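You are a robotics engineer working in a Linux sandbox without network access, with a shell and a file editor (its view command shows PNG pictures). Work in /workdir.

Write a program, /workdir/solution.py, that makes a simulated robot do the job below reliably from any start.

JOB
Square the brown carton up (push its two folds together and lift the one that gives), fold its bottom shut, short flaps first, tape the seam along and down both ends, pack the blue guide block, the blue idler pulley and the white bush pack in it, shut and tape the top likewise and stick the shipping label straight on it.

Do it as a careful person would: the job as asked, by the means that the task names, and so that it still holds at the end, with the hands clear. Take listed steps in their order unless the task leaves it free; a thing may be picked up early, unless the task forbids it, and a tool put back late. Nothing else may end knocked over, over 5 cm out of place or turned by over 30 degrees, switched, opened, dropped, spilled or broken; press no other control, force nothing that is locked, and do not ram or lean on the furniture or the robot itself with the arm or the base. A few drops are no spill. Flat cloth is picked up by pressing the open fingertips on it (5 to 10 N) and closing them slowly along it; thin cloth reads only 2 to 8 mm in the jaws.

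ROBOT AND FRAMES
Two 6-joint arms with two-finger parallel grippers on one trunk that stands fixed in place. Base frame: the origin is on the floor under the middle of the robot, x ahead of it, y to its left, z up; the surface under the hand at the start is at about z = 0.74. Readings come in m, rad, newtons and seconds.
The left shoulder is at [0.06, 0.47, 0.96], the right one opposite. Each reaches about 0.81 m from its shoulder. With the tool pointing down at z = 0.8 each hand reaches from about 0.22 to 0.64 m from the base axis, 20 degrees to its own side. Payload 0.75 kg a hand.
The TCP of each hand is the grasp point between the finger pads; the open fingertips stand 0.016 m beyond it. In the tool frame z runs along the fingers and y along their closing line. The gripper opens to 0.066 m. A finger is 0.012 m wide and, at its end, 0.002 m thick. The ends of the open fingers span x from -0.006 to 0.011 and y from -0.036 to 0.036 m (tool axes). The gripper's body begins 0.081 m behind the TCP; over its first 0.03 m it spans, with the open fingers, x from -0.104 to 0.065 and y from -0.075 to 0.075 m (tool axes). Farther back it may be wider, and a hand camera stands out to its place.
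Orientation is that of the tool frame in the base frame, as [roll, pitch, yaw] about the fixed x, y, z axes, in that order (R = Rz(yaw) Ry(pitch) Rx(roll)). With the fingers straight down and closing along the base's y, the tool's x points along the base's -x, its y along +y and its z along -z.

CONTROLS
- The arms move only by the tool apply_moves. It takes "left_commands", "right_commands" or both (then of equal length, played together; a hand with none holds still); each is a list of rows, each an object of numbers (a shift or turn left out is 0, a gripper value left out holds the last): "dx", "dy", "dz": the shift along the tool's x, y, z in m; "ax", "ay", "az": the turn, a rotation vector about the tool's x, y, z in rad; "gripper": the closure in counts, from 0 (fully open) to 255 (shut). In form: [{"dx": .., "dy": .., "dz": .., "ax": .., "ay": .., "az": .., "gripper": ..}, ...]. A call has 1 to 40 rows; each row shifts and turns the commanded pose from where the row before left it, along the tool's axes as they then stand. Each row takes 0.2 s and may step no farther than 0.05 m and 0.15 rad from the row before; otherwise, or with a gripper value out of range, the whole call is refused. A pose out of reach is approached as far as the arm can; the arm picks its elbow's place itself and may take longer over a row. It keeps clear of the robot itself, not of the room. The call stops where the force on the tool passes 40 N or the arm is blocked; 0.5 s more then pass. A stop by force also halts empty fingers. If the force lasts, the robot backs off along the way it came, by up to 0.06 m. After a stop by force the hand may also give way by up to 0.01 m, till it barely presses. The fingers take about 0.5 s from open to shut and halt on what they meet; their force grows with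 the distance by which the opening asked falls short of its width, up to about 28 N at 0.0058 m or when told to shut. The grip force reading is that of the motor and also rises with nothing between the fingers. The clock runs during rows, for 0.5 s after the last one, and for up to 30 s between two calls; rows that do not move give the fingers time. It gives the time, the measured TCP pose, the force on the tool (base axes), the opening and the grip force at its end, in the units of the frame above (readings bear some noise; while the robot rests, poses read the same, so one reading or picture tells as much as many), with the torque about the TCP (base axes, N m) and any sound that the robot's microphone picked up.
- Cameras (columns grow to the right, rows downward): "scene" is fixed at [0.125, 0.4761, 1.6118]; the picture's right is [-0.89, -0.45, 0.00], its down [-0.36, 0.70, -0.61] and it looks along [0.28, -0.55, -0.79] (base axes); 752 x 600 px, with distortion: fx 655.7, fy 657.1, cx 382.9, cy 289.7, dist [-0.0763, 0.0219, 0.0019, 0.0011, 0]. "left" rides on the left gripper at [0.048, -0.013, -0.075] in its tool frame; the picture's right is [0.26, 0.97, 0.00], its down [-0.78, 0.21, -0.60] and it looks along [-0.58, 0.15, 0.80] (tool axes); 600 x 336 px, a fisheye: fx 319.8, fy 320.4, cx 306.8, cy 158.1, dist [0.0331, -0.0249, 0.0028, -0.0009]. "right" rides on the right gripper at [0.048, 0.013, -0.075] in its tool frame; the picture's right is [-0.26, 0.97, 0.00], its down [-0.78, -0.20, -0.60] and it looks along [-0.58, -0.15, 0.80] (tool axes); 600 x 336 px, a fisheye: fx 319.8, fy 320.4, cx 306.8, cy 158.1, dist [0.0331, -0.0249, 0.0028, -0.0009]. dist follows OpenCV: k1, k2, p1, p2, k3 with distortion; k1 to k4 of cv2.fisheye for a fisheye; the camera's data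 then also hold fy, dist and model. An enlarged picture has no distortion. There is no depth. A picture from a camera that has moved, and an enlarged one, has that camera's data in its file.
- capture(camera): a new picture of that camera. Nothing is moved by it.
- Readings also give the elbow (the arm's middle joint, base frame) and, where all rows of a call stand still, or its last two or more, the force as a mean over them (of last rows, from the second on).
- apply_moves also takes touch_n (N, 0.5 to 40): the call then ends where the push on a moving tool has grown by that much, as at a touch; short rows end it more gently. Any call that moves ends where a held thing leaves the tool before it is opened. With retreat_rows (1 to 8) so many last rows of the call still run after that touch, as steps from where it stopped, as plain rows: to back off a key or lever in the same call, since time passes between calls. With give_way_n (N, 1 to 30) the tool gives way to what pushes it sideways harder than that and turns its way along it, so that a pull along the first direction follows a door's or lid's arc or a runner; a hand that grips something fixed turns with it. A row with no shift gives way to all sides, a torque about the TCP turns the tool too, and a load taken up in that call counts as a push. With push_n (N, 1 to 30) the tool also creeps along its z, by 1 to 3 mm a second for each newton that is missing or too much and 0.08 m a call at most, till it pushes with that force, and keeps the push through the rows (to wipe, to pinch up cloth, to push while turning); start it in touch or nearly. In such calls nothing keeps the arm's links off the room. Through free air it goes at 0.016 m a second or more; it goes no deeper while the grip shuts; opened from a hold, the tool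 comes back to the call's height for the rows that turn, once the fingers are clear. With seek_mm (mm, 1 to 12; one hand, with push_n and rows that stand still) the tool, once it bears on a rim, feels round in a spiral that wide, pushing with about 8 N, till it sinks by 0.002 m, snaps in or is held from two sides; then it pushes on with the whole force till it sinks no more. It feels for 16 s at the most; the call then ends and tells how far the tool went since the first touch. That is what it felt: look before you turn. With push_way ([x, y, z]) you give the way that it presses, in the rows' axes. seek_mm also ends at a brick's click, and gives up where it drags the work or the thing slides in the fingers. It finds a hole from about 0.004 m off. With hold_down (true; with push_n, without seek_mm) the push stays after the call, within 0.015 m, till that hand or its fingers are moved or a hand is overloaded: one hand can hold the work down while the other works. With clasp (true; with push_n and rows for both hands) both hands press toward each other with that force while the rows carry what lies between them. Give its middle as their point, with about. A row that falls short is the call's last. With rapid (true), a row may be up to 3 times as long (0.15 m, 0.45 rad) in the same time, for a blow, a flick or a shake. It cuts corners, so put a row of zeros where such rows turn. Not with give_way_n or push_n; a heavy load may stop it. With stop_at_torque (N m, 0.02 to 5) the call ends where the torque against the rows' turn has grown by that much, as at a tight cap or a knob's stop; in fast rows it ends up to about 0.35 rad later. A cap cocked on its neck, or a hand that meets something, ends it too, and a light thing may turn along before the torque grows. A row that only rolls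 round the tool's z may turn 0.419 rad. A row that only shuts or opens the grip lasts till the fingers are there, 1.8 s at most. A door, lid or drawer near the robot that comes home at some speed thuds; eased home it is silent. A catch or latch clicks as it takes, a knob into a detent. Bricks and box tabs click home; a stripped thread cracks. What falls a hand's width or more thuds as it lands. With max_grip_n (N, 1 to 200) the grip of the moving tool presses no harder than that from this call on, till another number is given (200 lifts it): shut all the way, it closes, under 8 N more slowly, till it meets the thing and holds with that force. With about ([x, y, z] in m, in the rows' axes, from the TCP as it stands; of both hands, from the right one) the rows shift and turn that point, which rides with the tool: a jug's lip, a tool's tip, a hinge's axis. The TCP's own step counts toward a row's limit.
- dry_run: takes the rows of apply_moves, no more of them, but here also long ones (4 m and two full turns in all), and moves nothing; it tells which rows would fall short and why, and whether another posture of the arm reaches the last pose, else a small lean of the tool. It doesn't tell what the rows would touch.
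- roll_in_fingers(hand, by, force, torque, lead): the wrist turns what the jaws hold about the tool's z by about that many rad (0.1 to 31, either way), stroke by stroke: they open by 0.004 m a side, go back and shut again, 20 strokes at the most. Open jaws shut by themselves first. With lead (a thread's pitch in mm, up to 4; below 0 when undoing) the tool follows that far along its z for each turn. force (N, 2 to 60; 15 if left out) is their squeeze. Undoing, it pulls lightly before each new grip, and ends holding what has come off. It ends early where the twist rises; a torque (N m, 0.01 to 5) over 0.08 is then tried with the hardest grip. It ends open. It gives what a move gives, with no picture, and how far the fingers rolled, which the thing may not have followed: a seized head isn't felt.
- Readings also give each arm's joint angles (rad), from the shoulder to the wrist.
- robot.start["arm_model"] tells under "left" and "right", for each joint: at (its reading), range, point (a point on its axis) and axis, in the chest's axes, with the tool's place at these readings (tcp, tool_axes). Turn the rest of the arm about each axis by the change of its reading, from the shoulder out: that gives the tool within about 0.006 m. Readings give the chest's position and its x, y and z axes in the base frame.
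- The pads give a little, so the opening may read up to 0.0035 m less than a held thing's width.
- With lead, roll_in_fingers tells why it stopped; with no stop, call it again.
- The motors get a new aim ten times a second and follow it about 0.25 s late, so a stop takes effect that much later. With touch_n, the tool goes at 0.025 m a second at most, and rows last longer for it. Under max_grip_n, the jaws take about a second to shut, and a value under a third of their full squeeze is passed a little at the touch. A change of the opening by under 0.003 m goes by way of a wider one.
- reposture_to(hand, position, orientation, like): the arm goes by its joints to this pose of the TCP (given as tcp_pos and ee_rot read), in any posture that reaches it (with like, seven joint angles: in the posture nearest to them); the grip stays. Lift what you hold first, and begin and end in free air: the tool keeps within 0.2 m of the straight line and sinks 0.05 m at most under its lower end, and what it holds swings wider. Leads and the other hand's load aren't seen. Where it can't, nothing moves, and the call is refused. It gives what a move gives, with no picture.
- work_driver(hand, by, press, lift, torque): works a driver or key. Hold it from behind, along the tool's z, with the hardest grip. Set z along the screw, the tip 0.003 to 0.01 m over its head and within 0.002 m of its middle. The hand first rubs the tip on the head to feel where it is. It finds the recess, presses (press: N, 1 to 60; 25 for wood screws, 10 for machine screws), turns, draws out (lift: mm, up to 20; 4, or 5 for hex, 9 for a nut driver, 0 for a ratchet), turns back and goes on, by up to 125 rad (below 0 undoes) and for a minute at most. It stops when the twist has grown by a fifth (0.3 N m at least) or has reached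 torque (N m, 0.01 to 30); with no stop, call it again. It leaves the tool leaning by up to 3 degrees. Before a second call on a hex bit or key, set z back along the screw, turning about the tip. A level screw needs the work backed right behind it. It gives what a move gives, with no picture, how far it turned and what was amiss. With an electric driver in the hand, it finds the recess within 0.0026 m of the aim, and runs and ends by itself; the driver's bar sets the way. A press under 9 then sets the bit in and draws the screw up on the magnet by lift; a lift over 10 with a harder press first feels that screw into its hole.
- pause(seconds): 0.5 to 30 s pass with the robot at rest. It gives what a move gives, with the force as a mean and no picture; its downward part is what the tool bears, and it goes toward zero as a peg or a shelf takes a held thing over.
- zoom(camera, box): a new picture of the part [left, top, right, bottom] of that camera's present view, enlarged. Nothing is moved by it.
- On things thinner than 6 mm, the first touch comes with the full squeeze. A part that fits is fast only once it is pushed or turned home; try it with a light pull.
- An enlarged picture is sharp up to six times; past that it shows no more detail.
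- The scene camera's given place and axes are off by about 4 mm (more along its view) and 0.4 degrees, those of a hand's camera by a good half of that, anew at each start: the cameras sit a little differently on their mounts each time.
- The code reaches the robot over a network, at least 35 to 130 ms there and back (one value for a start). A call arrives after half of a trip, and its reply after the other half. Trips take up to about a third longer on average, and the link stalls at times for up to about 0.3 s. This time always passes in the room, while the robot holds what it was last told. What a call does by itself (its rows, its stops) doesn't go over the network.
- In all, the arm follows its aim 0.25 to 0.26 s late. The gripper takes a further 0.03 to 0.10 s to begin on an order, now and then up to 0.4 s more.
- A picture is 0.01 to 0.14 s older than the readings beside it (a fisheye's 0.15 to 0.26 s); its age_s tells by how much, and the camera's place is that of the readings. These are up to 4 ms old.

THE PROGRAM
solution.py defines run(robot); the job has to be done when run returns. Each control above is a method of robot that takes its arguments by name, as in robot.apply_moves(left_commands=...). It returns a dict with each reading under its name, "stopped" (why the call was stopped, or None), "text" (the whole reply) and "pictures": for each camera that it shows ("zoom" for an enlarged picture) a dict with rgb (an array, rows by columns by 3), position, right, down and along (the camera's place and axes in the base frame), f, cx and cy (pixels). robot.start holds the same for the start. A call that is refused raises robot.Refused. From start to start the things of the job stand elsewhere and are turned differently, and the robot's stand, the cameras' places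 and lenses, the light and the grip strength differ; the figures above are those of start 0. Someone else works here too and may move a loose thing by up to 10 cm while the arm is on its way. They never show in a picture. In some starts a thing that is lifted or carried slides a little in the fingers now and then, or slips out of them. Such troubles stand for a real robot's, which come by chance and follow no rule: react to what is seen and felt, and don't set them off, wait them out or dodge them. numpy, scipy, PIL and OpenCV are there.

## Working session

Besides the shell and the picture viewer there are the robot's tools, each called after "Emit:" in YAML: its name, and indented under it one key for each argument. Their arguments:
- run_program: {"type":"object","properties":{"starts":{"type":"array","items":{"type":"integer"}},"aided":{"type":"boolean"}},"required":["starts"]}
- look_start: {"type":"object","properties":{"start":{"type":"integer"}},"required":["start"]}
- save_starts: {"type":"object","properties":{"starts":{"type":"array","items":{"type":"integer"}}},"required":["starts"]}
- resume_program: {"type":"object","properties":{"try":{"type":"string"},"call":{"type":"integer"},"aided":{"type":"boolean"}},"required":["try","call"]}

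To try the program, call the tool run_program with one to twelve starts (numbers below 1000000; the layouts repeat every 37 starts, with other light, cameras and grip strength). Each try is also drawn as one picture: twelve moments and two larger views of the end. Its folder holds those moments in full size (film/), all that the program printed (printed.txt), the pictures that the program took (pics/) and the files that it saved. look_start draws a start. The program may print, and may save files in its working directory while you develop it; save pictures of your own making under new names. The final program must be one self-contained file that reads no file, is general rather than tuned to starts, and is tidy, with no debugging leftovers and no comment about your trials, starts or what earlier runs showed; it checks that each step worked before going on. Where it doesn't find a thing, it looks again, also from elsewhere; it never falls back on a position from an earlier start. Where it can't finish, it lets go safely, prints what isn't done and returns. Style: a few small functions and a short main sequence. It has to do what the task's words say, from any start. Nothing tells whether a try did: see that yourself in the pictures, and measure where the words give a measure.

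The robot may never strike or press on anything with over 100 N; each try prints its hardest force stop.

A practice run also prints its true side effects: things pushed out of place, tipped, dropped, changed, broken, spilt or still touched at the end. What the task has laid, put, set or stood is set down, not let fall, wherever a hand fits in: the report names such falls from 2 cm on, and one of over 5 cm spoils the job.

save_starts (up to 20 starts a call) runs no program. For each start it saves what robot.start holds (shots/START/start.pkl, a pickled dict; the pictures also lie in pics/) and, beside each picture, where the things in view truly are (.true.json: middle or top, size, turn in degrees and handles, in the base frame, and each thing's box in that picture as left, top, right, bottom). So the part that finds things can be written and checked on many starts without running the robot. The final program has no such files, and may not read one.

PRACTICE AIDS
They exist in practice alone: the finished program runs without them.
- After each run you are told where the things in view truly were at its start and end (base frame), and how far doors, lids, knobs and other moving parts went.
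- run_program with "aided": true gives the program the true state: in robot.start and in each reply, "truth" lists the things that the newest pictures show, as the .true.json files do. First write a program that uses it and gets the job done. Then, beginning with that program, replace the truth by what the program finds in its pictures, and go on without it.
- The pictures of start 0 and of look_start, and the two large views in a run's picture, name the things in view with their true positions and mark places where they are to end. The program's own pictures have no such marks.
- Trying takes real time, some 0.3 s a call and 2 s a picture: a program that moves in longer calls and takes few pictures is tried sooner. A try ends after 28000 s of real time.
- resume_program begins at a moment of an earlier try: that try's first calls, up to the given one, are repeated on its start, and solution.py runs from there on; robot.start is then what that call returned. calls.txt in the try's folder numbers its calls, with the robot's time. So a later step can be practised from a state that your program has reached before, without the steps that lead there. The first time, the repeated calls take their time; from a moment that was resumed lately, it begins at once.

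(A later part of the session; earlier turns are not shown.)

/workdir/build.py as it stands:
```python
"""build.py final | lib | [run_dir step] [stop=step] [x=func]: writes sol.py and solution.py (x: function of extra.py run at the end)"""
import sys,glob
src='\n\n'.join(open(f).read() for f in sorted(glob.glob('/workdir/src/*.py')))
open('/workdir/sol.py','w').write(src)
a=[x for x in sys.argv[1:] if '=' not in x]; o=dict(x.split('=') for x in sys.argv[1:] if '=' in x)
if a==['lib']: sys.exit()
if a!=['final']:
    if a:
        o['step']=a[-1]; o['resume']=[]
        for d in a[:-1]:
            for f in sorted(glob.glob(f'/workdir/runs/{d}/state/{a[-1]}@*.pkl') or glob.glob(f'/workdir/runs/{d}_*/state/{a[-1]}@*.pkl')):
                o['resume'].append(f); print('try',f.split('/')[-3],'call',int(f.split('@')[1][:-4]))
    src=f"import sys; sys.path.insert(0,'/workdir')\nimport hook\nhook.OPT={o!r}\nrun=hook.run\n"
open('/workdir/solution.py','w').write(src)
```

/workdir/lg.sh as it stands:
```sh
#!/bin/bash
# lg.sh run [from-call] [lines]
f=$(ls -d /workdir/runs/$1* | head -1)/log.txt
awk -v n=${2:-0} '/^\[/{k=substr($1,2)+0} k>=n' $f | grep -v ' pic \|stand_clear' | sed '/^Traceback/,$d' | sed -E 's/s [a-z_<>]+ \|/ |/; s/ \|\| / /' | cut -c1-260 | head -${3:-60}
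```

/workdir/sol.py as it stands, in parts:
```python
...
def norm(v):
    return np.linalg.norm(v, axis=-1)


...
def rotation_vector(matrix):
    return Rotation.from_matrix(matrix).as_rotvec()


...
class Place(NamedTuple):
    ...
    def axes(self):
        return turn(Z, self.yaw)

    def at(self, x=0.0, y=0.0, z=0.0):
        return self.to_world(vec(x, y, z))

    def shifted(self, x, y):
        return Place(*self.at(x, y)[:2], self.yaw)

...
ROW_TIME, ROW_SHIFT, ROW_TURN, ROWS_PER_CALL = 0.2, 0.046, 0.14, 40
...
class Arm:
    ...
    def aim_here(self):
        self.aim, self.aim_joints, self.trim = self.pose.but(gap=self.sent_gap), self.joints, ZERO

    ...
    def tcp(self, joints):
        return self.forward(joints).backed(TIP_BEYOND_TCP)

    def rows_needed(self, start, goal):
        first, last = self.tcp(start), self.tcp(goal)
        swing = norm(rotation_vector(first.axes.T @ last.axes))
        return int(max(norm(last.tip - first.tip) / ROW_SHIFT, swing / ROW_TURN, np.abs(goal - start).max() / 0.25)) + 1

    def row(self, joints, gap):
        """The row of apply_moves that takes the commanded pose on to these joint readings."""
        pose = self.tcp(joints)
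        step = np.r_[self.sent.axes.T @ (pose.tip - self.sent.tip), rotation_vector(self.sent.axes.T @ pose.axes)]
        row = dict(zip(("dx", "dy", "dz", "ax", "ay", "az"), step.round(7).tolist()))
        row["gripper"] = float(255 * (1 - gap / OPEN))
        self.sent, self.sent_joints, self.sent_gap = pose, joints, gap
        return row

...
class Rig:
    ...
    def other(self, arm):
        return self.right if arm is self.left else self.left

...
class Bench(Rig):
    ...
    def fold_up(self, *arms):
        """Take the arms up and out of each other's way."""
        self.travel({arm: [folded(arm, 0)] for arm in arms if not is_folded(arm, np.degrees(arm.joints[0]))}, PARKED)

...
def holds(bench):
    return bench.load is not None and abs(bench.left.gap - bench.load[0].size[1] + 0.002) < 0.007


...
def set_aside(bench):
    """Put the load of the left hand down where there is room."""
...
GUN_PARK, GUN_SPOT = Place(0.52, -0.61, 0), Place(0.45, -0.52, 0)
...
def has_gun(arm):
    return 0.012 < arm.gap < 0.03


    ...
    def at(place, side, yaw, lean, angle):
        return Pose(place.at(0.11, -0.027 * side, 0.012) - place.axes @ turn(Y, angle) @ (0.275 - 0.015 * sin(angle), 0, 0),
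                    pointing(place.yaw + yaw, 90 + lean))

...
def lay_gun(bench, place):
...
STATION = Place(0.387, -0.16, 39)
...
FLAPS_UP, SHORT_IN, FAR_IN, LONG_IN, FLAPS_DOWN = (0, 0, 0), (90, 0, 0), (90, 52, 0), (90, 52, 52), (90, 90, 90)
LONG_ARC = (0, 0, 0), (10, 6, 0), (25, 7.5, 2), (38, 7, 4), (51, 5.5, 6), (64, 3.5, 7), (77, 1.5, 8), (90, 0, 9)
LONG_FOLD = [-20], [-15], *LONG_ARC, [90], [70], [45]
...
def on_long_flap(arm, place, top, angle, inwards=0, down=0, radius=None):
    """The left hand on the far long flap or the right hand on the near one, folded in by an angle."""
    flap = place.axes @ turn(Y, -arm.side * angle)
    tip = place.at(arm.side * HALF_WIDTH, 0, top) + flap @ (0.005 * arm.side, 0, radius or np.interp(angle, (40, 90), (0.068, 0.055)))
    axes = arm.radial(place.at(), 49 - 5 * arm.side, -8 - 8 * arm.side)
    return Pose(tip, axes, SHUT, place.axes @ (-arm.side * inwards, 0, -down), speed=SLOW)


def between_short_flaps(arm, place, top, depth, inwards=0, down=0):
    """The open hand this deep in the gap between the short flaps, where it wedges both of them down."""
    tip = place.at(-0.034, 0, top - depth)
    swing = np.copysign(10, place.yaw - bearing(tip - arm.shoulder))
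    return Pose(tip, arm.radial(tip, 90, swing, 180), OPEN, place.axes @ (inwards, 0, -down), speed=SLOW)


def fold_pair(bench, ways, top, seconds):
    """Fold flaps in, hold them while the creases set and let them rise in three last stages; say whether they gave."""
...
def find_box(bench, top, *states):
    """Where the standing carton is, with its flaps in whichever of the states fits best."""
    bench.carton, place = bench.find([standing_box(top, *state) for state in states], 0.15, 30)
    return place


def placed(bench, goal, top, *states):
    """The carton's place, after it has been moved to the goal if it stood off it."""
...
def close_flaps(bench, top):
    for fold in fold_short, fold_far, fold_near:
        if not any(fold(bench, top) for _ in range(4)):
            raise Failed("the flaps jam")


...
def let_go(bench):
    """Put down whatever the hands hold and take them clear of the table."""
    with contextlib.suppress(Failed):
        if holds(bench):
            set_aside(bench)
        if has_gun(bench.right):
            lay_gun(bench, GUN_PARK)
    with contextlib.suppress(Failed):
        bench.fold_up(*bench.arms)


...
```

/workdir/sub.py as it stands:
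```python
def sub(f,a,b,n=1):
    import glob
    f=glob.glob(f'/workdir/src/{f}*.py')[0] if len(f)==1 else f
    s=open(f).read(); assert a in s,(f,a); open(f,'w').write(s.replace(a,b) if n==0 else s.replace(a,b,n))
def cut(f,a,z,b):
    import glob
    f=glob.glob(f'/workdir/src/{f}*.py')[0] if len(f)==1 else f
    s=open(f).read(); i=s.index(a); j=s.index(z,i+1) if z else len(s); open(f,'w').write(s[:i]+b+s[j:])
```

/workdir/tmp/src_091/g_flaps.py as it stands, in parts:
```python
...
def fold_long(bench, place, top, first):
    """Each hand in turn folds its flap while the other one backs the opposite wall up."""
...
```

```bash
cd /workdir && grep -n -A6 "def between_short_flaps" runs/097_start25/sol.txt; grep -n -A8 "def fold_far" runs/097_start25/sol.txt; grep "fold_far\|fold_near" runs/097_start25/log.txt | cut -c1-200; grep -n -A12 "def fold_long" runs/096_start25/sol.txt; grep "fold_long" runs/096_start25/log.txt | cut -c1-200 | head -20
```

```text
1370:def between_short_flaps(arm, place, top, depth, inwards=0, down=0):
1371-    """The open hand this deep in the gap between the short flaps, where it wedges both of them down."""
1372-    tip = place.at(-0.048, 0, top - depth)
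1373-    swing = np.copysign(10, place.yaw - bearing(tip - arm.shoulder))
1374-    return Pose(tip, arm.radial(tip, 90, swing, 180), OPEN, place.axes @ (inwards, 0, -down), speed=SLOW)
1375-
1376-
1396:def fold_far(bench, top):
1397-    """The left hand folds the far flap while the right one keeps the short flaps down and out of its way."""
1398-    left, right, place = *bench.arms, placed(bench, STATION, top, SHORT_IN, FAR_IN)
1399-    keeping = [[-0.06], [-0.02], *((0.028, inwards, 4) for _, inwards, _ in LONG_ARC[:-2]), [-0.02], *[[-0.06]] * 4]
1400-    return fold_pair(bench, {left: [on_long_flap(left, place.shifted(0, 0.035), top, *stage) for stage in LONG_FOLD],
1401-                             right: [between_short_flaps(right, place, top, *stage) for stage in keeping]}, top, 4)
1402-
1403-
1404-def fold_near(bench, top):
[365] 867s fold_pair<fold_far | l 459,-62,964 e 1,2,-3 f -2,2,1 o0 | r 352,-190,963 e 1,-1,-2 f -2,-2,-0 o66 || C 386,-167,792 y38 up90 p-0 w88 bb90 fb90 lt83 rb89 rt84
[366] 869s fold_pair<fold_far | l 458,-63,901 e -1,1,-5 f 0,-0,2 o0 | r 353,-188,904 e 1,1,-1 f 1,0,1 o66 || C 387,-167,792 y38 up90 p0 w88 bb90 fb90 lb89 lt83 rt84
[370] 872s fold_pair<fold_far | l 454,-65,899 e 0,2,-10 f 2,-2,-0 o0 | r 352,-188,863 e 1,1,-1 f 1,1,1 o66 || C 387,-167,792 y38 up90 p-0 w88 bb90 lb89 lt83 rb89 rt84
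[372] 874s fold_pair<fold_far | l 441,-74,901 e 1,3,-12 f 4,-5,-1 o0 | r 353,-186,825 e 1,3,8 f 1,0,24 o66 || C 387,-167,792 y38 up90 p-0 w88 bb90 bt1 fb90 lb89 lt100 rb89 rt90
[374] 875s fold_pair<fold_far | l 429,-84,900 e -2,1,-12 f 7,-2,-1 o0 | r 354,-186,825 e 3,4,9 f -2,-3,20 o65 || C 386,-167,793 y38 up90 p-0 w88 bb90 bt2 fb90 ft10 lb89 lt99 rb89 rt90
[376] 876s fold_pair<fold_far | l 420,-92,900 e 3,3,-8 f 8,2,2 o0 | r 355,-185,825 e 3,5,8 f -4,-3,18 o66 || C 386,-167,794 y38 up91 p0 w88 bb90 bt5 fb90 ft20 lb89 lt100 rb89 rt91
[378] 877s fold_pair<fold_far | l 416,-95,895 e 10,9,-6 f 7,2,5 o0 | r 356,-184,824 e 5,6,8 f -1,-0,17 o66 || C 386,-167,793 y38 up90 p0 w88 bb90 bt4 fb90 ft28 lb89 lt100 rb89 rt91
[380] 879s fold_pair<fold_far | l 393,-109,879 e -5,0,-11 f 3,4,7 o0 | r 354,-186,816 e 2,3,-0 f -2,-0,2 o66 || C 380,-171,792 y41 up90 p-0 w88 bb90 bt1 fb90 ft56 lb89 lt105 rb89 rt94
[382] 880s fold_pair<fold_far | l 388,-114,867 e -5,-1,-9 f 2,1,7 o0 | r 353,-186,816 e 2,3,-1 f 0,2,4 o66 || C 380,-171,792 y41 up90 p-0 w88 bb90 bt1 fb90 ft72 lb89 lt106 rb89 rt95
[384] 882s fold_pair<fold_far | l 386,-114,851 e -5,0,-12 f -0,3,8 o0 | r 352,-188,863 e 1,1,-1 f 0,1,-2 o66 <block 50,10,78 t3> || C 380,-171,792 y41 up90 p0 w88 bb90 bt1 fb90 ft90 lb89 lt90 rt90
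[386] 883s fold_pair<fold_far | l 389,-117,851 e -3,-3,2 f 1,-0,16 o0 | r 354,-189,900 e 2,0,-4 f 0,0,-2 o66 <block 54,7,75 t3> || C 380,-171,792 y41 up90 p-0 w88 bb90 bt1 fb90 ft90 lb89 lt90 rb89 rt9
[389] 889s fold_pair<fold_far | l 392,-116,851 e -0,-2,2 f 1,-1,6 o0 | r 355,-188,903 e 3,1,-1 f 1,0,-2 o66 <block 55,4,75 t3> || C 380,-171,792 y41 up90 p-0 w88 bb90 bt1 fb90 ft90 lb89 lt90 rb89 rt90
[391] 890s fold_pair<fold_far | l 392,-113,864 e 0,1,-6 f 1,0,-0 o0 | r 355,-188,903 e 3,1,-1 f 1,1,-2 o66 || C 380,-171,792 y41 up90 p0 w88 bb90 bt1 fb90 ft74 lb89 lt89 rt88
[393] 892s fold_pair<fold_far | l 399,-106,883 e -2,1,-13 f 0,-1,-4 o0 | r 355,-188,903 e 3,1,-1 f 1,2,-1 o66 || C 380,-171,792 y41 up90 p0 w88 bb90 bt1 fb90 ft52 lb89 lt88 rt85
[395] 893s fold_pair<fold_far | l 401,-105,966 e -0,2,-9 f 2,-0,-2 o0 | r 350,-188,982 e -2,1,-2 f -0,0,-3 o66 || C 380,-171,792 y41 up90 p0 w88 bb90 bt1 fb90 ft52 lb89 lt88 rt85
[401] 911s fold_pair<fold_near | l 469,-91,962 e -2,-2,-5 f -5,4,-0 o0 | r 389,-253,1034 e 91,-18,67 f 2,2,0 o0 || C 381,-171,792 y41 up90 p-0 w88 bt1 fb90 ft52 lb89 lt88 rb89 rt85
[403] 915s fold_pair<fold_near | r 299,-235,971 e 0,0,5 f 3,2,-1 o0 || C 380,-171,792 y41 up90 p0 w88 bb90 bt1 fb90 ft52 lb89 lt88 rt85
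[404] 920s fold_pair<fold_near | l 453,-105,833 e -1,-0,-3 f 0,5,3 o0 | r 359,-180,873 e -2,2,-3 f -4,-1,6 o0 <block 42,-58,63 t3> || C 381,-170,792 y41 up90 p0 w89 bb90 bt68 fb90 ft52 lb89 lt88 rt89
[405] 921s fold_pair<fold_near | l 453,-104,831 e -1,1,-5 f -1,1,1 o0 | r 364,-179,851 e 2,3,1 f 1,0,13 o0 <block 40,-58,62 t3> <pack 84,13,36 t4> || C 381,-170,792 y41 up90 p-0 w89 bb90 bt90 fb90 ft5
[407] 928s fold_pair<fold_near | l 474,-89,983 e 2,1,-3 f -1,1,-1 o0 | r 352,-189,974 e -1,0,-1 f -0,-0,-2 o0 || C 381,-170,792 y41 up90 p-0 w89 bb90 bt51 ft52 lb89 lt88 rb89 rt88
1372:def fold_long(bench, place, top, arm):
1373-    """The arm folds its flap while the other one backs the opposite wall up."""
1374-    arc = [(0, 0, 0), (10, 6, 0), (25, 7.5, 2), (38, 7, 4), (51, 5.5, 6), (64, 3.5, 7), (77, 1.5, 8), (90, 0, 9)]
1375-    folding = [[-20], [-15], *arc, [90], [70], [45]]
1376-    beside = [[-20], (-70, 0, 0, 0.02), (0, 0, 0, -0.008)]
1377-    backing = [*beside, *((0, inwards, 0, -0.008) for _, inwards, _ in arc[1:]), *beside[::-1]]
1378-    return fold_pair(bench, on_long_flap, place, top, [folding, backing][::arm.side], 4)
1379-
1380-
1381-def find_box(bench, top, *states):
1382-    """Where the standing carton is, with its flaps in whichever of the states fits best."""
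1383-    bench.carton, place = bench.find([standing_box(top, *state) for state in states], 0.15, 30)
1384-    return place
[186] 391s fold_pair<fold_long | l 481,-89,1042 e 2,-2,-7 f -5,5,-2 o0 | r 293,-220,1052 e -2,-1,3 f 1,1,1 o0 || C 384,-159,876 y36 up-90 p0 w90 lb91 rb96
[187] 396s fold_pair<fold_long | l 432,-123,952 e 20,12,-6 f 7,-1,8 o0 | r 315,-203,919 e 1,2,-0 f -7,-5,0 o0 || C 386,-158,876 y38 up-90 p0 w88 bb63 bt1 ft2 lb91 rb96
[188] 397s fold_pair<fold_long | l 412,-138,935 e 1,-2,3 f 2,-1,15 o0 | r 315,-203,919 e 2,2,-0 f 0,0,0 o0 || C 387,-157,876 y38 up-90 p0 w89 bb90 bt1 ft2 lb92 rb96
[190] 405s fold_pair<fold_long | l 424,-128,1056 e 3,1,-2 f -4,6,-2 o0 | r 293,-219,1071 e -2,0,1 f 0,1,-2 o0 || C 387,-157,876 y38 up-90 p0 w88 bb52 bt1 ft2 lb91 rb96
[194] 416s fold_pair<fold_long | l 483,-83,1042 e 1,-1,-7 f -4,4,-1 o0 | r 300,-217,1051 e -3,2,2 f 2,2,1 o0 || C 387,-157,876 y38 up-90 p0 w88 bb52 bt1 ft2 lb91 rb96
[195] 421s fold_pair<fold_long | l 462,-97,913 e -1,-1,-6 f -1,5,2 o0 | r 367,-169,954 e -1,1,-5 f -1,1,7 o0 || C 385,-158,876 y38 up-90 p0 w88 bb52 fb68 ft1 lb91 rb96
[196] 422s fold_pair<fold_long | l 462,-97,910 e -2,-1,-9 f -0,0,1 o0 | r 370,-167,933 e 1,2,1 f 0,-0,16 o0 || C 385,-158,876 y38 up-90 p0 w88 bb52 bt1 fb90 ft2 lb91 rb96
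[198] 429s fold_pair<fold_long | l 486,-83,1056 e 4,-1,-13 f 2,-3,-0 o0 | r 360,-175,1058 e 0,1,1 f -0,-0,-2 o0 || C 387,-157,876 y38 up-90 p-0 w88 bb52 bt1 fb51 lb91 rb96
[364] 861s fold_pair<fold_long | l 477,-89,960 e -2,-2,-6 f -3,3,1 o0 | r 389,-246,1030 e 88,-19,63 f 2,1,-0 o0 || C 387,-166,792 y38 up90 p0 w88 fb90 lb89 lt83 rb89 rt84
[366] 865s fold_pair<fold_long | r 301,-226,972 e 0,1,5 f 2,3,-1 o0 || C 387,-166,792 y38 up90 p0 w88 bb90 fb90 lb89 lt83 rt84
[367] 870s fold_pair<fold_long | l 460,-108,874 e 45,30,-2 f 5,10,17 o0 | r 321,-212,834 e 2,1,-2 f -7,-6,3 o0 <pack 26,8,84 t4> || C 391,-164,792 y38 up90 p-0 w89 bb90 fb90 ft14 lb89 lt84 rb89 rt84
[368] 875s fold_pair<fold_long | l 481,-86,975 e 2,1,-12 f 0,1,-1 o0 | r 304,-227,986 e 3,-0,-1 f 1,2,0 o0 || C 390,-162,792 y40 up90 p0 w89 bb90 fb90 ft1 lb89 lt83 rt84
[374] 890s fold_pair<fold_long | l 480,-82,961 e -1,1,-6 f -2,3,-0 o0 | r 390,-249,1027 e 85,-23,60 f 2,2,0 o0 || C 390,-162,792 y40 up90 p-0 w89 fb90 ft1 lb89 lt83 rb89 rt84
[376] 894s fold_pair<fold_long | r 309,-224,977 e 4,1,10 f 2,2,0 o0 || C 390,-162,792 y40 up90 p0 w89 bb90 fb90 ft1 lb89 lt83 rt84
[377] 900s fold_pair<fold_long | l 461,-106,874 e 43,28,-2 f 5,10,16 o0 | r 325,-210,832 e 2,1,-5 f -7,-6,0 o0 <pulley 30,-53,77 t0> <pack 26,11,81 t4> || C 394,-161,792 y40 up90 p0 w89 bb90 fb90 ft16
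[378] 905s fold_pair<fold_long | l 482,-81,976 e 1,2,-11 f 1,-1,-2 o0 | r 305,-223,986 e -0,2,-1 f 2,2,-0 o0 || C 394,-160,792 y40 up90 p0 w89 bb90 fb90 ft4 lb89 lt83 rt84
[384] 920s fold_pair<fold_long | l 479,-79,961 e -3,-1,-6 f -5,4,-0 o0 | r 395,-251,1028 e 85,-27,61 f 4,2,1 o0 || C 394,-160,792 y40 up90 p-0 w89 fb90 ft4 lb89 lt83 rb89 rt84
[386] 925s fold_pair<fold_long | r 311,-223,973 e 1,1,7 f 2,2,0 o0 || C 394,-160,792 y40 up90 p0 w89 bb90 fb90 ft4 lb89 lt83 rt84
[387] 930s fold_pair<fold_long | l 462,-102,872 e 42,28,-4 f 10,5,12 o0 | r 331,-208,834 e 3,1,-3 f -8,-9,7 o0 <pulley 32,-52,77 t0> <pack 29,11,81 t4> || C 398,-159,792 y39 up90 p-0 w90 bb90 fb90 ft2
[388] 935s fold_pair<fold_long | l 484,-75,976 e 2,3,-10 f 1,-2,-2 o0 | r 311,-225,987 e 1,-0,0 f 2,2,0 o0 || C 398,-157,792 y40 up90 p0 w90 bb90 fb90 ft8 lb89 lt83 rt84
```

```bash
cd /workdir && for r in 096_start12 096_start16 096_start29 096_start25 096_start34 101_start18 101_start23; do echo == $r; awk '/^===== (5|9) /{p=1} /^===== (7|11) /{p=0} p' runs/$r/log.txt | awk '/see carton/{printf "%s ", $5} /fold_pair|run_tape/{split($3,a,"<"); if(a[2]!=q) printf "[%s] ", a[2]; q=a[2]} /pic scene/{q="";printf "| "} /^=====/{printf "\n"}' | cut -c1-260; echo; done; cat src/i_pack.py src/j_label.py
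```

```text
== 096_start12

| m0.87 m0.75 m0.66 [fold_short] | m0.87 m0.68 [fold_long] | m0.79 m0.72 [fold_long] 
| m0.86 [run_tape] [tape_seam] [] [run_tape] [tape_seam] [run_tape] [tape_seam] | m0.86 [run_tape] [tape_seam] [] [run_tape] [tape_seam] [run_tape] [tape_seam] | m0.88 
| m0.82 m0.66 | m0.80 m0.68 m0.65 [fold_short] | m0.87 m0.61 [fold_long] | m0.80 m0.74 [fold_long] 
| m0.83 [run_tape] [tape_seam] [] [run_tape] [tape_seam] [run_tape] [tape_seam] | m0.87 

== 096_start16

| m0.83 m0.65 m0.69 [fold_short] | m0.80 m0.57 [fold_long] | m0.71 m0.62 [fold_long] 
| m0.78 [run_tape] [tape_seam] [] [tape_seam] [run_tape] [tape_seam] | m0.72 [run_tape] [tape_seam] [] [run_tape] [tape_seam] [run_tape] [tape_seam] | m0.84 
| m0.82 m0.60 | m0.75 m0.57 m0.58 [fold_short] | m0.81 m0.56 [fold_long] | m0.75 m0.66 [fold_long] 
| m0.83 [run_tape] [tape_seam] [] [run_tape] [tape_seam] [run_tape] [tape_seam] | m0.90 

== 096_start29

| m0.80 m0.68 m0.75 [fold_short] | m0.88 m0.79 [fold_long] | m0.89 m0.81 [fold_long] 
| m0.90 [run_tape] [tape_seam] [] [run_tape] [tape_seam] [run_tape] [tape_seam] | m0.85 
| m0.71 m0.54 | m0.69 m0.52 m0.67 [fold_short] | m0.76 m0.73 [fold_long] | m0.82 m0.75 [fold_long] 
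| m0.85 [run_tape] [tape_seam] [] [run_tape] [tape_seam] [run_tape] [tape_seam] | m0.85 

== 096_start25

| m0.88 m0.71 m0.67 [fold_short] | m0.89 m0.74 [fold_long] | m0.83 m0.73 [fold_long] 
| m0.80 [run_tape] [tape_seam] [] [run_tape] [tape_seam] [run_tape] [tape_seam] | m0.89 
| m0.87 m0.76 | m0.87 m0.73 m0.64 [fold_short] | m0.89 m0.72 [fold_long] | m0.86 m0.72 [fold_long] | m0.89 m0.70 [fold_long] | m0.87 m0.75 [fold_long] 

== 096_start34

| m0.91 m0.79 m0.69 [fold_short] | m0.90 m0.76 [fold_long] | m0.81 m0.73 | m0.81 m0.72 [fold_long] 
| m0.82 [run_tape] [tape_seam] [] [run_tape] [tape_seam] [run_tape] [tape_seam] | m0.85 [run_tape] [tape_seam] [] [run_tape] [tape_seam] [run_tape] [tape_seam] | | | m0.84 | m0.84 
| m0.86 m0.67 | m0.92 m0.78 m0.66 [fold_short] | m0.88 m0.42 [fold_long] | m0.88 m0.39 [fold_long] | m0.87 m0.43 [fold_long] | m0.86 m0.68 [fold_long] 

== 101_start18

| m0.87 m0.71 m0.74 [fold_short] | m0.84 m0.63 [fold_far] | m0.52 m0.50 | m0.62 m0.43 [fold_near] 
| m0.71 | m0.69 [run_tape] [tape_seam] [] [run_tape] [tape_seam] [run_tape] [tape_seam] | m0.65 | m0.61 [run_tape] [tape_seam] [] [run_tape] [tape_seam] [run_tape] [tape_seam] | m0.60 | m0.60 [run_tape] [tape_seam] [] [run_tape] [tape_seam] [run_tape] [tape_se

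== 101_start23

| m0.95 m0.80 m0.66 [fold_short] | m0.93 m0.76 [fold_far] | m0.47 m0.47 | m0.48 m0.48 | m0.46 m0.60 | m0.72 m0.64 [fold_near] | m0.69 m0.69 | m0.68 m0.69 [fold_near] 
| m0.74 | m0.74 [run_tape] [tape_seam] [] [run_tape] [tape_seam] [run_tape] [tape_seam] | m0.67 [run_tape] [tape_seam] [] [tape_seam] [] [run_tape] [tape_seam] [run_tape] [tape_seam] | 

# ------------------------------------------------------------------ packing

PACKING = Place(0.37, 0, 20)
STOW_LEAN, HAND_WAIST = 20, vec(-0.02, 0, -0.107)
BERTHS = {BLOCK.name: (1, -0.01, 0, -0.014), PULLEY.name: (-1, -0.018, -15, 0), PACK.name: (-1, 0.014, 5, -0.026)}


def packing_place(bench):
    return PACKING.clear_of(bench.places[LABEL.name].to_world(FEEDER), bench.carton.corners, 0.03, (-0.042, 0.008))


def turn_over(bench):
    """Roll the carton onto its taped side, which the tape on its end then shows."""
    for _ in range(3):
        carry(bench, Clasp(find_box(bench, BOTTOM_UP, FLAPS_DOWN), 0.12, 40, 20), Clasp(packing_place(bench), 0.069, -140, -40))
        place = find_box(bench, UPRIGHT, FLAPS_UP)
        view = view_of_end(bench, bench.left, place, 0.08)
        if shows_tape(view, place, [HALF_LENGTH + CARD], 0.015 + TAPE_LEG / 2):
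            return
        if not shows_tape(view, place, [HALF_LENGTH + CARD], BOTTOM_UP - TAPE_LEG):
            break
    raise Failed("the carton cannot be turned over")


def stowing(thing, box):
    """The way to the thing's berth, out of the flaps' swing. The hand is so wide that it enters one side at a time."""
    def at(height, across, pitch, slid=0):
        axes = box.axes @ turn(Y, -side * STOW_LEAN) @ pointing(-90, 90 + pitch)
        return Pose(box.at(side * across, along + slid, height) - axes @ HAND_WAIST * (1, 1, 0), axes, speed=SLOW)

    (side, along, last_pitch, slide), (length, width, _) = BERTHS[thing.name], thing.size
    floor = 2 * CARD + GRIP_HEIGHT + (width * sin(STOW_LEAN) + length * abs(sin(last_pitch)) / 2) / 2
    return [at(0.24, 0, -16, 0.025), at(0.22, 0, -16, 0.02), at(0.17, 0, -12, 0.01), at(0.145, 0.007, -10), at(0.118, 0.007, -8),
            at(0.095, -0.006, -6), at(0.06, -0.004, last_pitch), at(floor, 0, last_pitch), at(floor, 0, last_pitch, slide)]


def stow(bench, box):
    """Set the load of the left hand down in the carton; say whether it got there."""
    arm, thing = bench.left, bench.load[0]
    way = stowing(thing, box)
    bench.travel({arm: way}, way[0].tip[2])
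    if not holds(bench):
        return False
    bench.move({arm: way[:2]})
    bench.settle(arm)
    bench.move({arm: way[2:]})
    arrived = holds(bench) and arm.pose.tip[2] < way[-1].tip[2] + 0.011
    if arrived:
        bench.move({arm: [way[-1].but(gap=thing.size[1] + 0.011)] * 3})
        bench.load = None
    bench.move({arm: [pose for pose in way[-3::-1] if pose.tip[2] > arm.pose.tip[2]] or way[:1]})
    return arrived


def lies_inside(bench, thing, box):
    """Whether the thing shows in the carton, apart from those that were packed before it."""
    view, solids = bench.look_closely(bench.left, box.at(), 0.36), []
    for good in GOODS:
        sighting = identify(view, [shape._replace(proof=0.45) for shape in SHAPES[good.name]], box, 0.1, 90)
        inside = sighting and (np.abs(box.to_local(sighting[1].at())[:2]) < (HALF_WIDTH, HALF_LENGTH)).all()
        if good is thing:
            return inside and clearance(sighting[1].at(z=0.01)[None], solids) > 0.005
        if inside:
            solids.append(sighting[1].to_world(sighting[0].corners))


def pack(bench, thing):
    for _ in range(7):
        box = measured(bench, bench.left, placed(bench, packing_place(bench), UPRIGHT, FLAPS_UP))
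        pick(bench, thing)
        shape, grip = bench.load
        stowed = not shape.roll and not grip.tip[0] and grip.axes[2, 2] < -0.99 and stow(bench, box)
        if holds(bench):
            set_aside(bench)
        elif stowed or lies_inside(bench, thing, box):
            bench.places[thing.name] = box
            return
    raise Failed(f"the {thing.name} does not go into the carton")


def pack_goods(bench):
    for thing in GOODS:
        pack(bench, thing)
# ------------------------------------------------------------------ the label

LABEL_PINCH, LABEL_OFFSET = -0.047, 0.039
STUCK_LABEL = LABEL._replace(solids=[LABEL.corners + (UPRIGHT - LABEL_HEIGHT) * Z])
PEELING = ((0.1, 0.05, 20, 0.03), (0.015, 0.035, 20, 0.03), (0.003, 0, 20, 0.03), *[(0.003, 0, 20, SHUT)] * 3,
           (0.023, 0.005, 20, SHUT), (0.063, 0.01, 20, SHUT), (0.11, 0.01, 20, SHUT))
LAYING = ((0.13, -0.012, 20, SHUT), (0.08, -0.012, 20, SHUT), (0.05, -0.012, 20, SHUT), (0.03, -0.005, 22, SHUT),
          (0.009, 0, 27, SHUT), (0.013, 0, 27, 0.012), (0.013, 0.04, 27, 0.012), (0.12, 0.06, 27, 0.012))


def pinching(place, level, stages, swing, roll):
    """A hand with one finger over and one under the near end of a label that lies at the place and level."""
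    return [Pose(place.at(LABEL_PINCH - back, -swing / 2200, level + up),
                 place.axes @ turn(Y, dip + swing ** 2 / 200) @ pointing(swing, 0, roll),
                 gap, speed=CREEP if up < 0.07 else SLOW) for up, back, dip, gap in stages]


def label_target(arm, box):
    return box.shifted(LABEL_OFFSET, 0)._replace(yaw=box.yaw - 90 * arm.side)


def label_ways(bench, feeder):
    """The carton's place, an arm, and its ways that peel the label off and lay it on in one and the same grip."""
    for goal in STATION, STATION.shifted(-0.04, 0):
        box = placed(bench, goal, UPRIGHT, FLAPS_DOWN)
        for arm, swing, roll in itertools.product(bench.arms, (0, -10, 10, -20, 20, -30, 30), (90, -90)):
            peeling = pinching(feeder, LABEL_HEIGHT, PEELING, swing, roll)
            laying = pinching(label_target(arm, box), UPRIGHT, LAYING, swing, roll)
            room = clearance(peeling[1].to_world(HAND_BODY), [box.to_world(bench.carton.corners)])
            if room > 0.012 and arm.reaches(*peeling) and arm.reaches(*laying):
                return box, arm, peeling, laying
    raise Failed("the label is out of reach")


def dabbing(arm, box, stops):
    ways = [pressing_top(arm, box, UPRIGHT, LABEL_OFFSET, arm.side * along, 0, SHUT, 10) for along in stops]
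    dabs = [pose for *_, down in ways for pose in (down.slack(0.02 * Z), down, down, down, down.slack(0.02 * Z))]
    return [ways[0][0], *dabs, ways[-1][0]]


def find_label(bench):
    _, place = bench.find([LABEL], 0.25, 60)
    closer = identify(bench.look_closely(bench.left, place.at(z=LABEL_HEIGHT), 0.22), [LABEL], place, 0.12, 30)
    return closer[1] if closer else place


def follow_closely(bench, arm, way, steps):
    bench.travel({arm: way}, TABLE + 0.23)
    bench.move({arm: way[:2]})
    bench.settle(arm)
    bench.move({arm: way[2:steps]})


def press_label(bench, box, arm, leaving):
    """The other hand presses the free end down and holds it while the arm slides out; then it presses the rest."""
    other = bench.other(arm)
    first = dabbing(other, box, (0.044, 0.022, 0.003))
    bench.perform({other: first[:-2]}, HIGH)
    bench.move({arm: leaving})
    bench.move({other: first[-2:] + dabbing(other, box, (-0.012, -0.028, -0.046))})


def stick_label(bench):
    for _ in range(4):
        box, arm, peeling, laying = label_ways(bench, find_label(bench))
        bench.fold_up(bench.other(arm))
        follow_closely(bench, arm, peeling, len(peeling))
        follow_closely(bench, arm, laying, 5)
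        press_label(bench, box, arm, laying[5:])
        bench.fold_up(*bench.arms)
        view, target = bench.look_closely(bench.right, box.at(z=UPRIGHT), 0.25), label_target(arm, box)
        sighting = identify(view, [STUCK_LABEL], target, 0.08, 30)
        if sighting:
            if not sighting[1].is_near(target, 0.03, 8):
                raise Failed("the label is not straight")
            return
    raise Failed("the label does not come off its feeder")
```

```bash
cd /workdir && cat sub.py && python3 - <<'E'
from sub import *
cut('g','def fold_far(bench, top):','def find_box(','''def fold_long(bench, arm, place, top):
    """The arm folds its long flap while the other one backs the opposite wall up."""
    beside = [[-20], (-70, 0, 0, 0.02), (0, 0, 0, -0.008)]
    backing = [*beside, *((0, inwards, 0, -0.008) for _, inwards, _ in LONG_ARC[1:]), *beside[::-1]]
    return fold_pair(bench, {hand: [on_long_flap(hand, place, top, *stage) for stage in stages]
                             for hand, stages in ((arm, LONG_FOLD), (bench.other(arm), backing))}, top, 4)


def fold_far(bench, top):
    return fold_long(bench, bench.left, placed(bench, STATION, top, SHORT_IN, FAR_IN), top)


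def fold_near(bench, top):
    return fold_long(bench, bench.right, placed(bench, STATION, top, FAR_IN, LONG_IN), top)


def fold_far_wedged(bench, top):
    """Where the short flaps stand proud, the right hand keeps them down and out of the far flap's way."""
    left, right, place = *bench.arms, placed(bench, STATION, top, SHORT_IN, FAR_IN)
    keeping = [[-0.06], [-0.02], *((0.028, inwards, 4) for _, inwards, _ in LONG_ARC[:-2]), [-0.02], *[[-0.06]] * 4]
    return fold_pair(bench, {left: [on_long_flap(left, place.shifted(0, 0.035), top, *stage) for stage in LONG_FOLD],
                             right: [between_short_flaps(right, place, top, *stage) for stage in keeping]}, top, 4)


''')
sub('g','''    for fold in fold_short, fold_far, fold_near:
        if not any(fold(bench, top) for _ in range(4)):''','''    for attempts in [fold_short] * 4, [fold_far, fold_far_wedged] * 2, [fold_near] * 4:
        if not any(fold(bench, top) for fold in attempts):''')
sub('g','place.at(-0.034, 0, top - depth)','place.at(-0.042, 0, top - depth)')
cut('a','    def rows_needed(self','    def row(self','''    def rows_needed(self, start, goal):
        for count in itertools.count(int(np.abs(goal - start).max() / 0.25) + 1):
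            poses = [self.tcp(joints) for joints in np.linspace(start, goal, count + 1)]
            if all(norm(b.tip - a.tip) < ROW_SHIFT and norm(rotation_vector(a.axes.T @ b.axes)) < ROW_TURN
                   for a, b in zip(poses, poses[1:])):
                return count

''')
sub('z','''    with contextlib.suppress(Failed):
        if holds(bench):
            set_aside(bench)
        if has_gun(bench.right):
            lay_gun(bench, GUN_PARK)
    with contextlib.suppress(Failed):
        bench.fold_up(*bench.arms)
''','''    for needed, action in ((holds(bench), lambda: set_aside(bench)), (has_gun(bench.right), lambda: lay_gun(bench, GUN_PARK)),
                           (True, lambda: bench.fold_up(*bench.arms))):
        for arm in bench.arms:
            arm.aim_here()
        if needed:
            with contextlib.suppress(Failed, bench.robot.Refused):
                action()
''')
E
python3 build.py lib; ./lg.sh 101_start19 68 | cut -c1-200; cat fake.py offline.py
```

```text
def sub(f,a,b,n=1):
    import glob
    f=glob.glob(f'/workdir/src/{f}*.py')[0] if len(f)==1 else f
    s=open(f).read(); assert a in s,(f,a); open(f,'w').write(s.replace(a,b) if n==0 else s.replace(a,b,n))
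def cut(f,a,z,b):
    import glob
    f=glob.glob(f'/workdir/src/{f}*.py')[0] if len(f)==1 else f
    s=open(f).read(); i=s.index(a); j=s.index(z,i+1) if z else len(s); open(f,'w').write(s[:i]+b+s[j:])
[68] 110 | l 434,212,888 e 3,-0,-0 f -4,2,0 o66 C 453,-152,747 y3 up0 p-0 w2
    see guide block28/0 454,165 y-61.5 m0.95 ERR 4,5 y0.5
    see guide block52/90 451,168 y-79.0 m0.33 ERR 1,8 y-17.0
[71] 113 | l 454,165,877 e 1,-0,-1 f -5,3,-1 o66 C 453,-152,747 y3 up0 p-0 w2
[72] 114 | l 453,166,785 e -0,1,2 f 0,-0,1 o66 C 453,-152,747 y3 up0 p-0 w2
[73] 115 | l 453,165,782 e -1,-0,-1 f -1,1,1 o66 C 453,-152,747 y3 up0 p-0 w2
[74] 116 | l 454,164,784 e 0,-1,1 f -3,3,1 o66 C 453,-152,747 y3 up0 p-0 w2
[75] 117 | l 461,160,767 e 7,-5,19 f -5,4,25 o66 C 453,-152,747 y3 up0 p-0 w2
[76] 118 | l 456,165,864 e 2,1,-4 f -1,0,-1 o66 C 453,-152,747 y3 up0 p-0 w2
    see guide block28/0 511,138 y-67.0 m0.92 ERR 5,8 y1.0
    see guide block52/90 498,146 y-73.5 m0.62 ERR -8,16 y-5.5
    542,64,893 
    523,110,753  0.07 [-0.8  1.   1.1  0.5  1.  -3. ] 0.25 [-0.8  1.   1.1 -2.7 -1.   0.1]
FAILED step 2 call 79 123s: the left hand cannot work at [0.523 0.11  0.753] C 453,-152,747 y3 up0 p-0 w2
"""offline kinematic run of a step: fake.py state.pkl 'code using b' """
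import sys,pickle,glob
from hook import *
class Fake:
    def __init__(s,b): s.b=b; s.t=0
def call(b,control,**k):
    for a in b.arms:
        a.read_joints=a.aim_joints-a.joint_error; a.gap=a.sent_gap
    if control=='apply_moves': b.robot.t+=.2*len(next(iter(k.values())))+.6
    return {'stopped':None}
def load(f):
    b,n,S.T=pickle.load(open(glob.glob(f)[0],'rb')); b.robot=Fake(b); upgrade(b); Rig.call=call; b.__dict__.setdefault('load',None); b.__dict__.setdefault('carton',FLAT); S.log=sys.stdout
    _o=Arm.order
    def order(a,*x):
        r=_o(a,*x); b.trace[a.name].append(a.aim_joints); return r
    Arm.order=order; b.trace={'left':[],'right':[]}; return b
def report(b):
    for a in b.arms:
        q=np.array(b.trace[a.name]); b.trace[a.name]=[]
        if len(q): print(a.name,'margin %.2f'%min(map(a.margin,q)),'min|q5| %.2f'%abs(q[:,4]).min(),q.min(0).round(2),q.max(0).round(2),'t',round(b.robot.t))
"""kinematic run of all steps over layouts: offline.py [first step] [layouts...]"""
from fake import *
import sol,json,multiprocessing,collections
def one(n):
    b=load('runs/081_start0/state/2@*'); S.log=sys.stdout if 'V' in os.environ else open(os.devnull,'w'); T={}; out=collections.Counter(); rng=np.random.default_rng(n)
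    for f in glob.glob(f'shots/{n}/pics/*.true.json'):
        d=json.load(open(f)); T.update({t['name']:t for t in (d if isinstance(d,list) else d['things'])})
    b.places[GUN.name]=Place(rng.uniform(.42,.58),rng.uniform(-.6,-.38),rng.uniform(-15,35)); b.places.update(tplaces(T)); b.gun_home=b.places[GUN.name]; b.table_front=.3; b.table_left=.42
    b.scene_eye=np.array(pickle.load(open(f'shots/{n}/start.pkl','rb'))['pictures']['scene']['position'])
    HP=np.vstack([hand_points(OPEN)[::7],HAND_BODY])
    def body(a,q):
        bones,ax=a.skeleton(q); P=np.vstack([np.linspace(bones[1],bones[2],10),np.linspace(bones[2],bones[3],8)[:4]])
        return np.vstack([P,bones[3]+HP@ax.T]),np.r_[[.04]*14,[.005]*len(HP)]
    _send=Rig.send
    def send(s,steps):
        d=1
        for i in range(len(next(iter(steps.values())))):
            (A,ra),(B,rb)=[body(a,steps[a][i][0]+a.joint_error if a in steps else a.sent_joints+a.joint_error) for a in s.arms]
            d=min(d,(norm(A[:,None]-B)-ra[:,None]-rb).min())
        if d<.02: out[f'near {round(d*200)*5}mm '+who()]+=1
        return _send(s,steps)
    Rig.send=send
    jit=lambda p:Place(*(p+rng.uniform(-1,1,3)*(.012,.012,3)))
    Bench.look=lambda s,arm=None:type("V",(),{"blank":lambda *a:0})()
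    sol.locate=lambda v,t,p,r,s:(jit(min((STATION,packing_place(b)),key=lambda q:norm(q.at()-p.at()))) if t.name=='carton' else p,1)
    sol.find_flat=lambda b,r:b.places['carton']; sol.find_tube=lambda b:(b.places["carton"],90); sol.holds=lambda b:b.load is not None; sol.has_gun=lambda a:a.gap==0 and a.aim.twist.any(); sol.shows_tape=lambda *a:True
    sol.seen_hold=lambda *a:GUN_HOLD
    if os.path.exists('tmp/offl_extra.py'): exec(open('tmp/offl_extra.py').read(),dict(globals(),**locals()))
    _s=sol.slide_flat
    def sl(b,s,g):
        q=b.left.aim_joints; _s(b,s,g)
        if q is b.left.aim_joints: out['right only']+=1
        b.places['carton']=jit(g)
    sol.slide_flat=sl
    _b=sol.bend_beyond_square
    def bb(b,p): _b(b,p); b.places['carton']=jit(Place(p.x,p.y-.05,p.yaw))
    sol.bend_beyond_square=bb
    _m=Rig.move
    def mv(s,plan):
        for a in s.arms: s.trace[a.name]=[a.aim_joints]
        r=_m(s,plan)
        for a in plan:
            q=np.array(s.trace[a.name])
            if abs(q[:,4]).min()<.1: out[a.name[0]+' straight '+who()]+=1
            if min(map(a.margin,q))<.02: out[a.name[0]+' limit '+who()]+=1
            if any(a.forward(x).meets_stand() for x in q): out[a.name[0]+' stand '+who()]+=1
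        return r
    Rig.move=mv
    for i in range(FIRST,int(os.environ.get('TO',len(STEPS)))):
        try: STEPS[i][1](b)
        except Failed as e: out[f'FAIL {i} '+'<'.join(f.name for f in traceback.extract_tb(e.__traceback__)[1:-2])+' '+str(e).split('[')[0]]+=1
    return n,out,b.robot.t
FIRST=int(sys.argv[1]) if sys.argv[1:] else 2
if __name__=='__main__':
    R=collections.defaultdict(list)
    with multiprocessing.Pool(4,maxtasksperchild=1) as P:
        for n,o,t in P.map(one,list(map(int,sys.argv[2:])) or range(37),1):
            for k in o: R[k].append(n)
    for k in R: print(k,*R[k])
    print('done')
```

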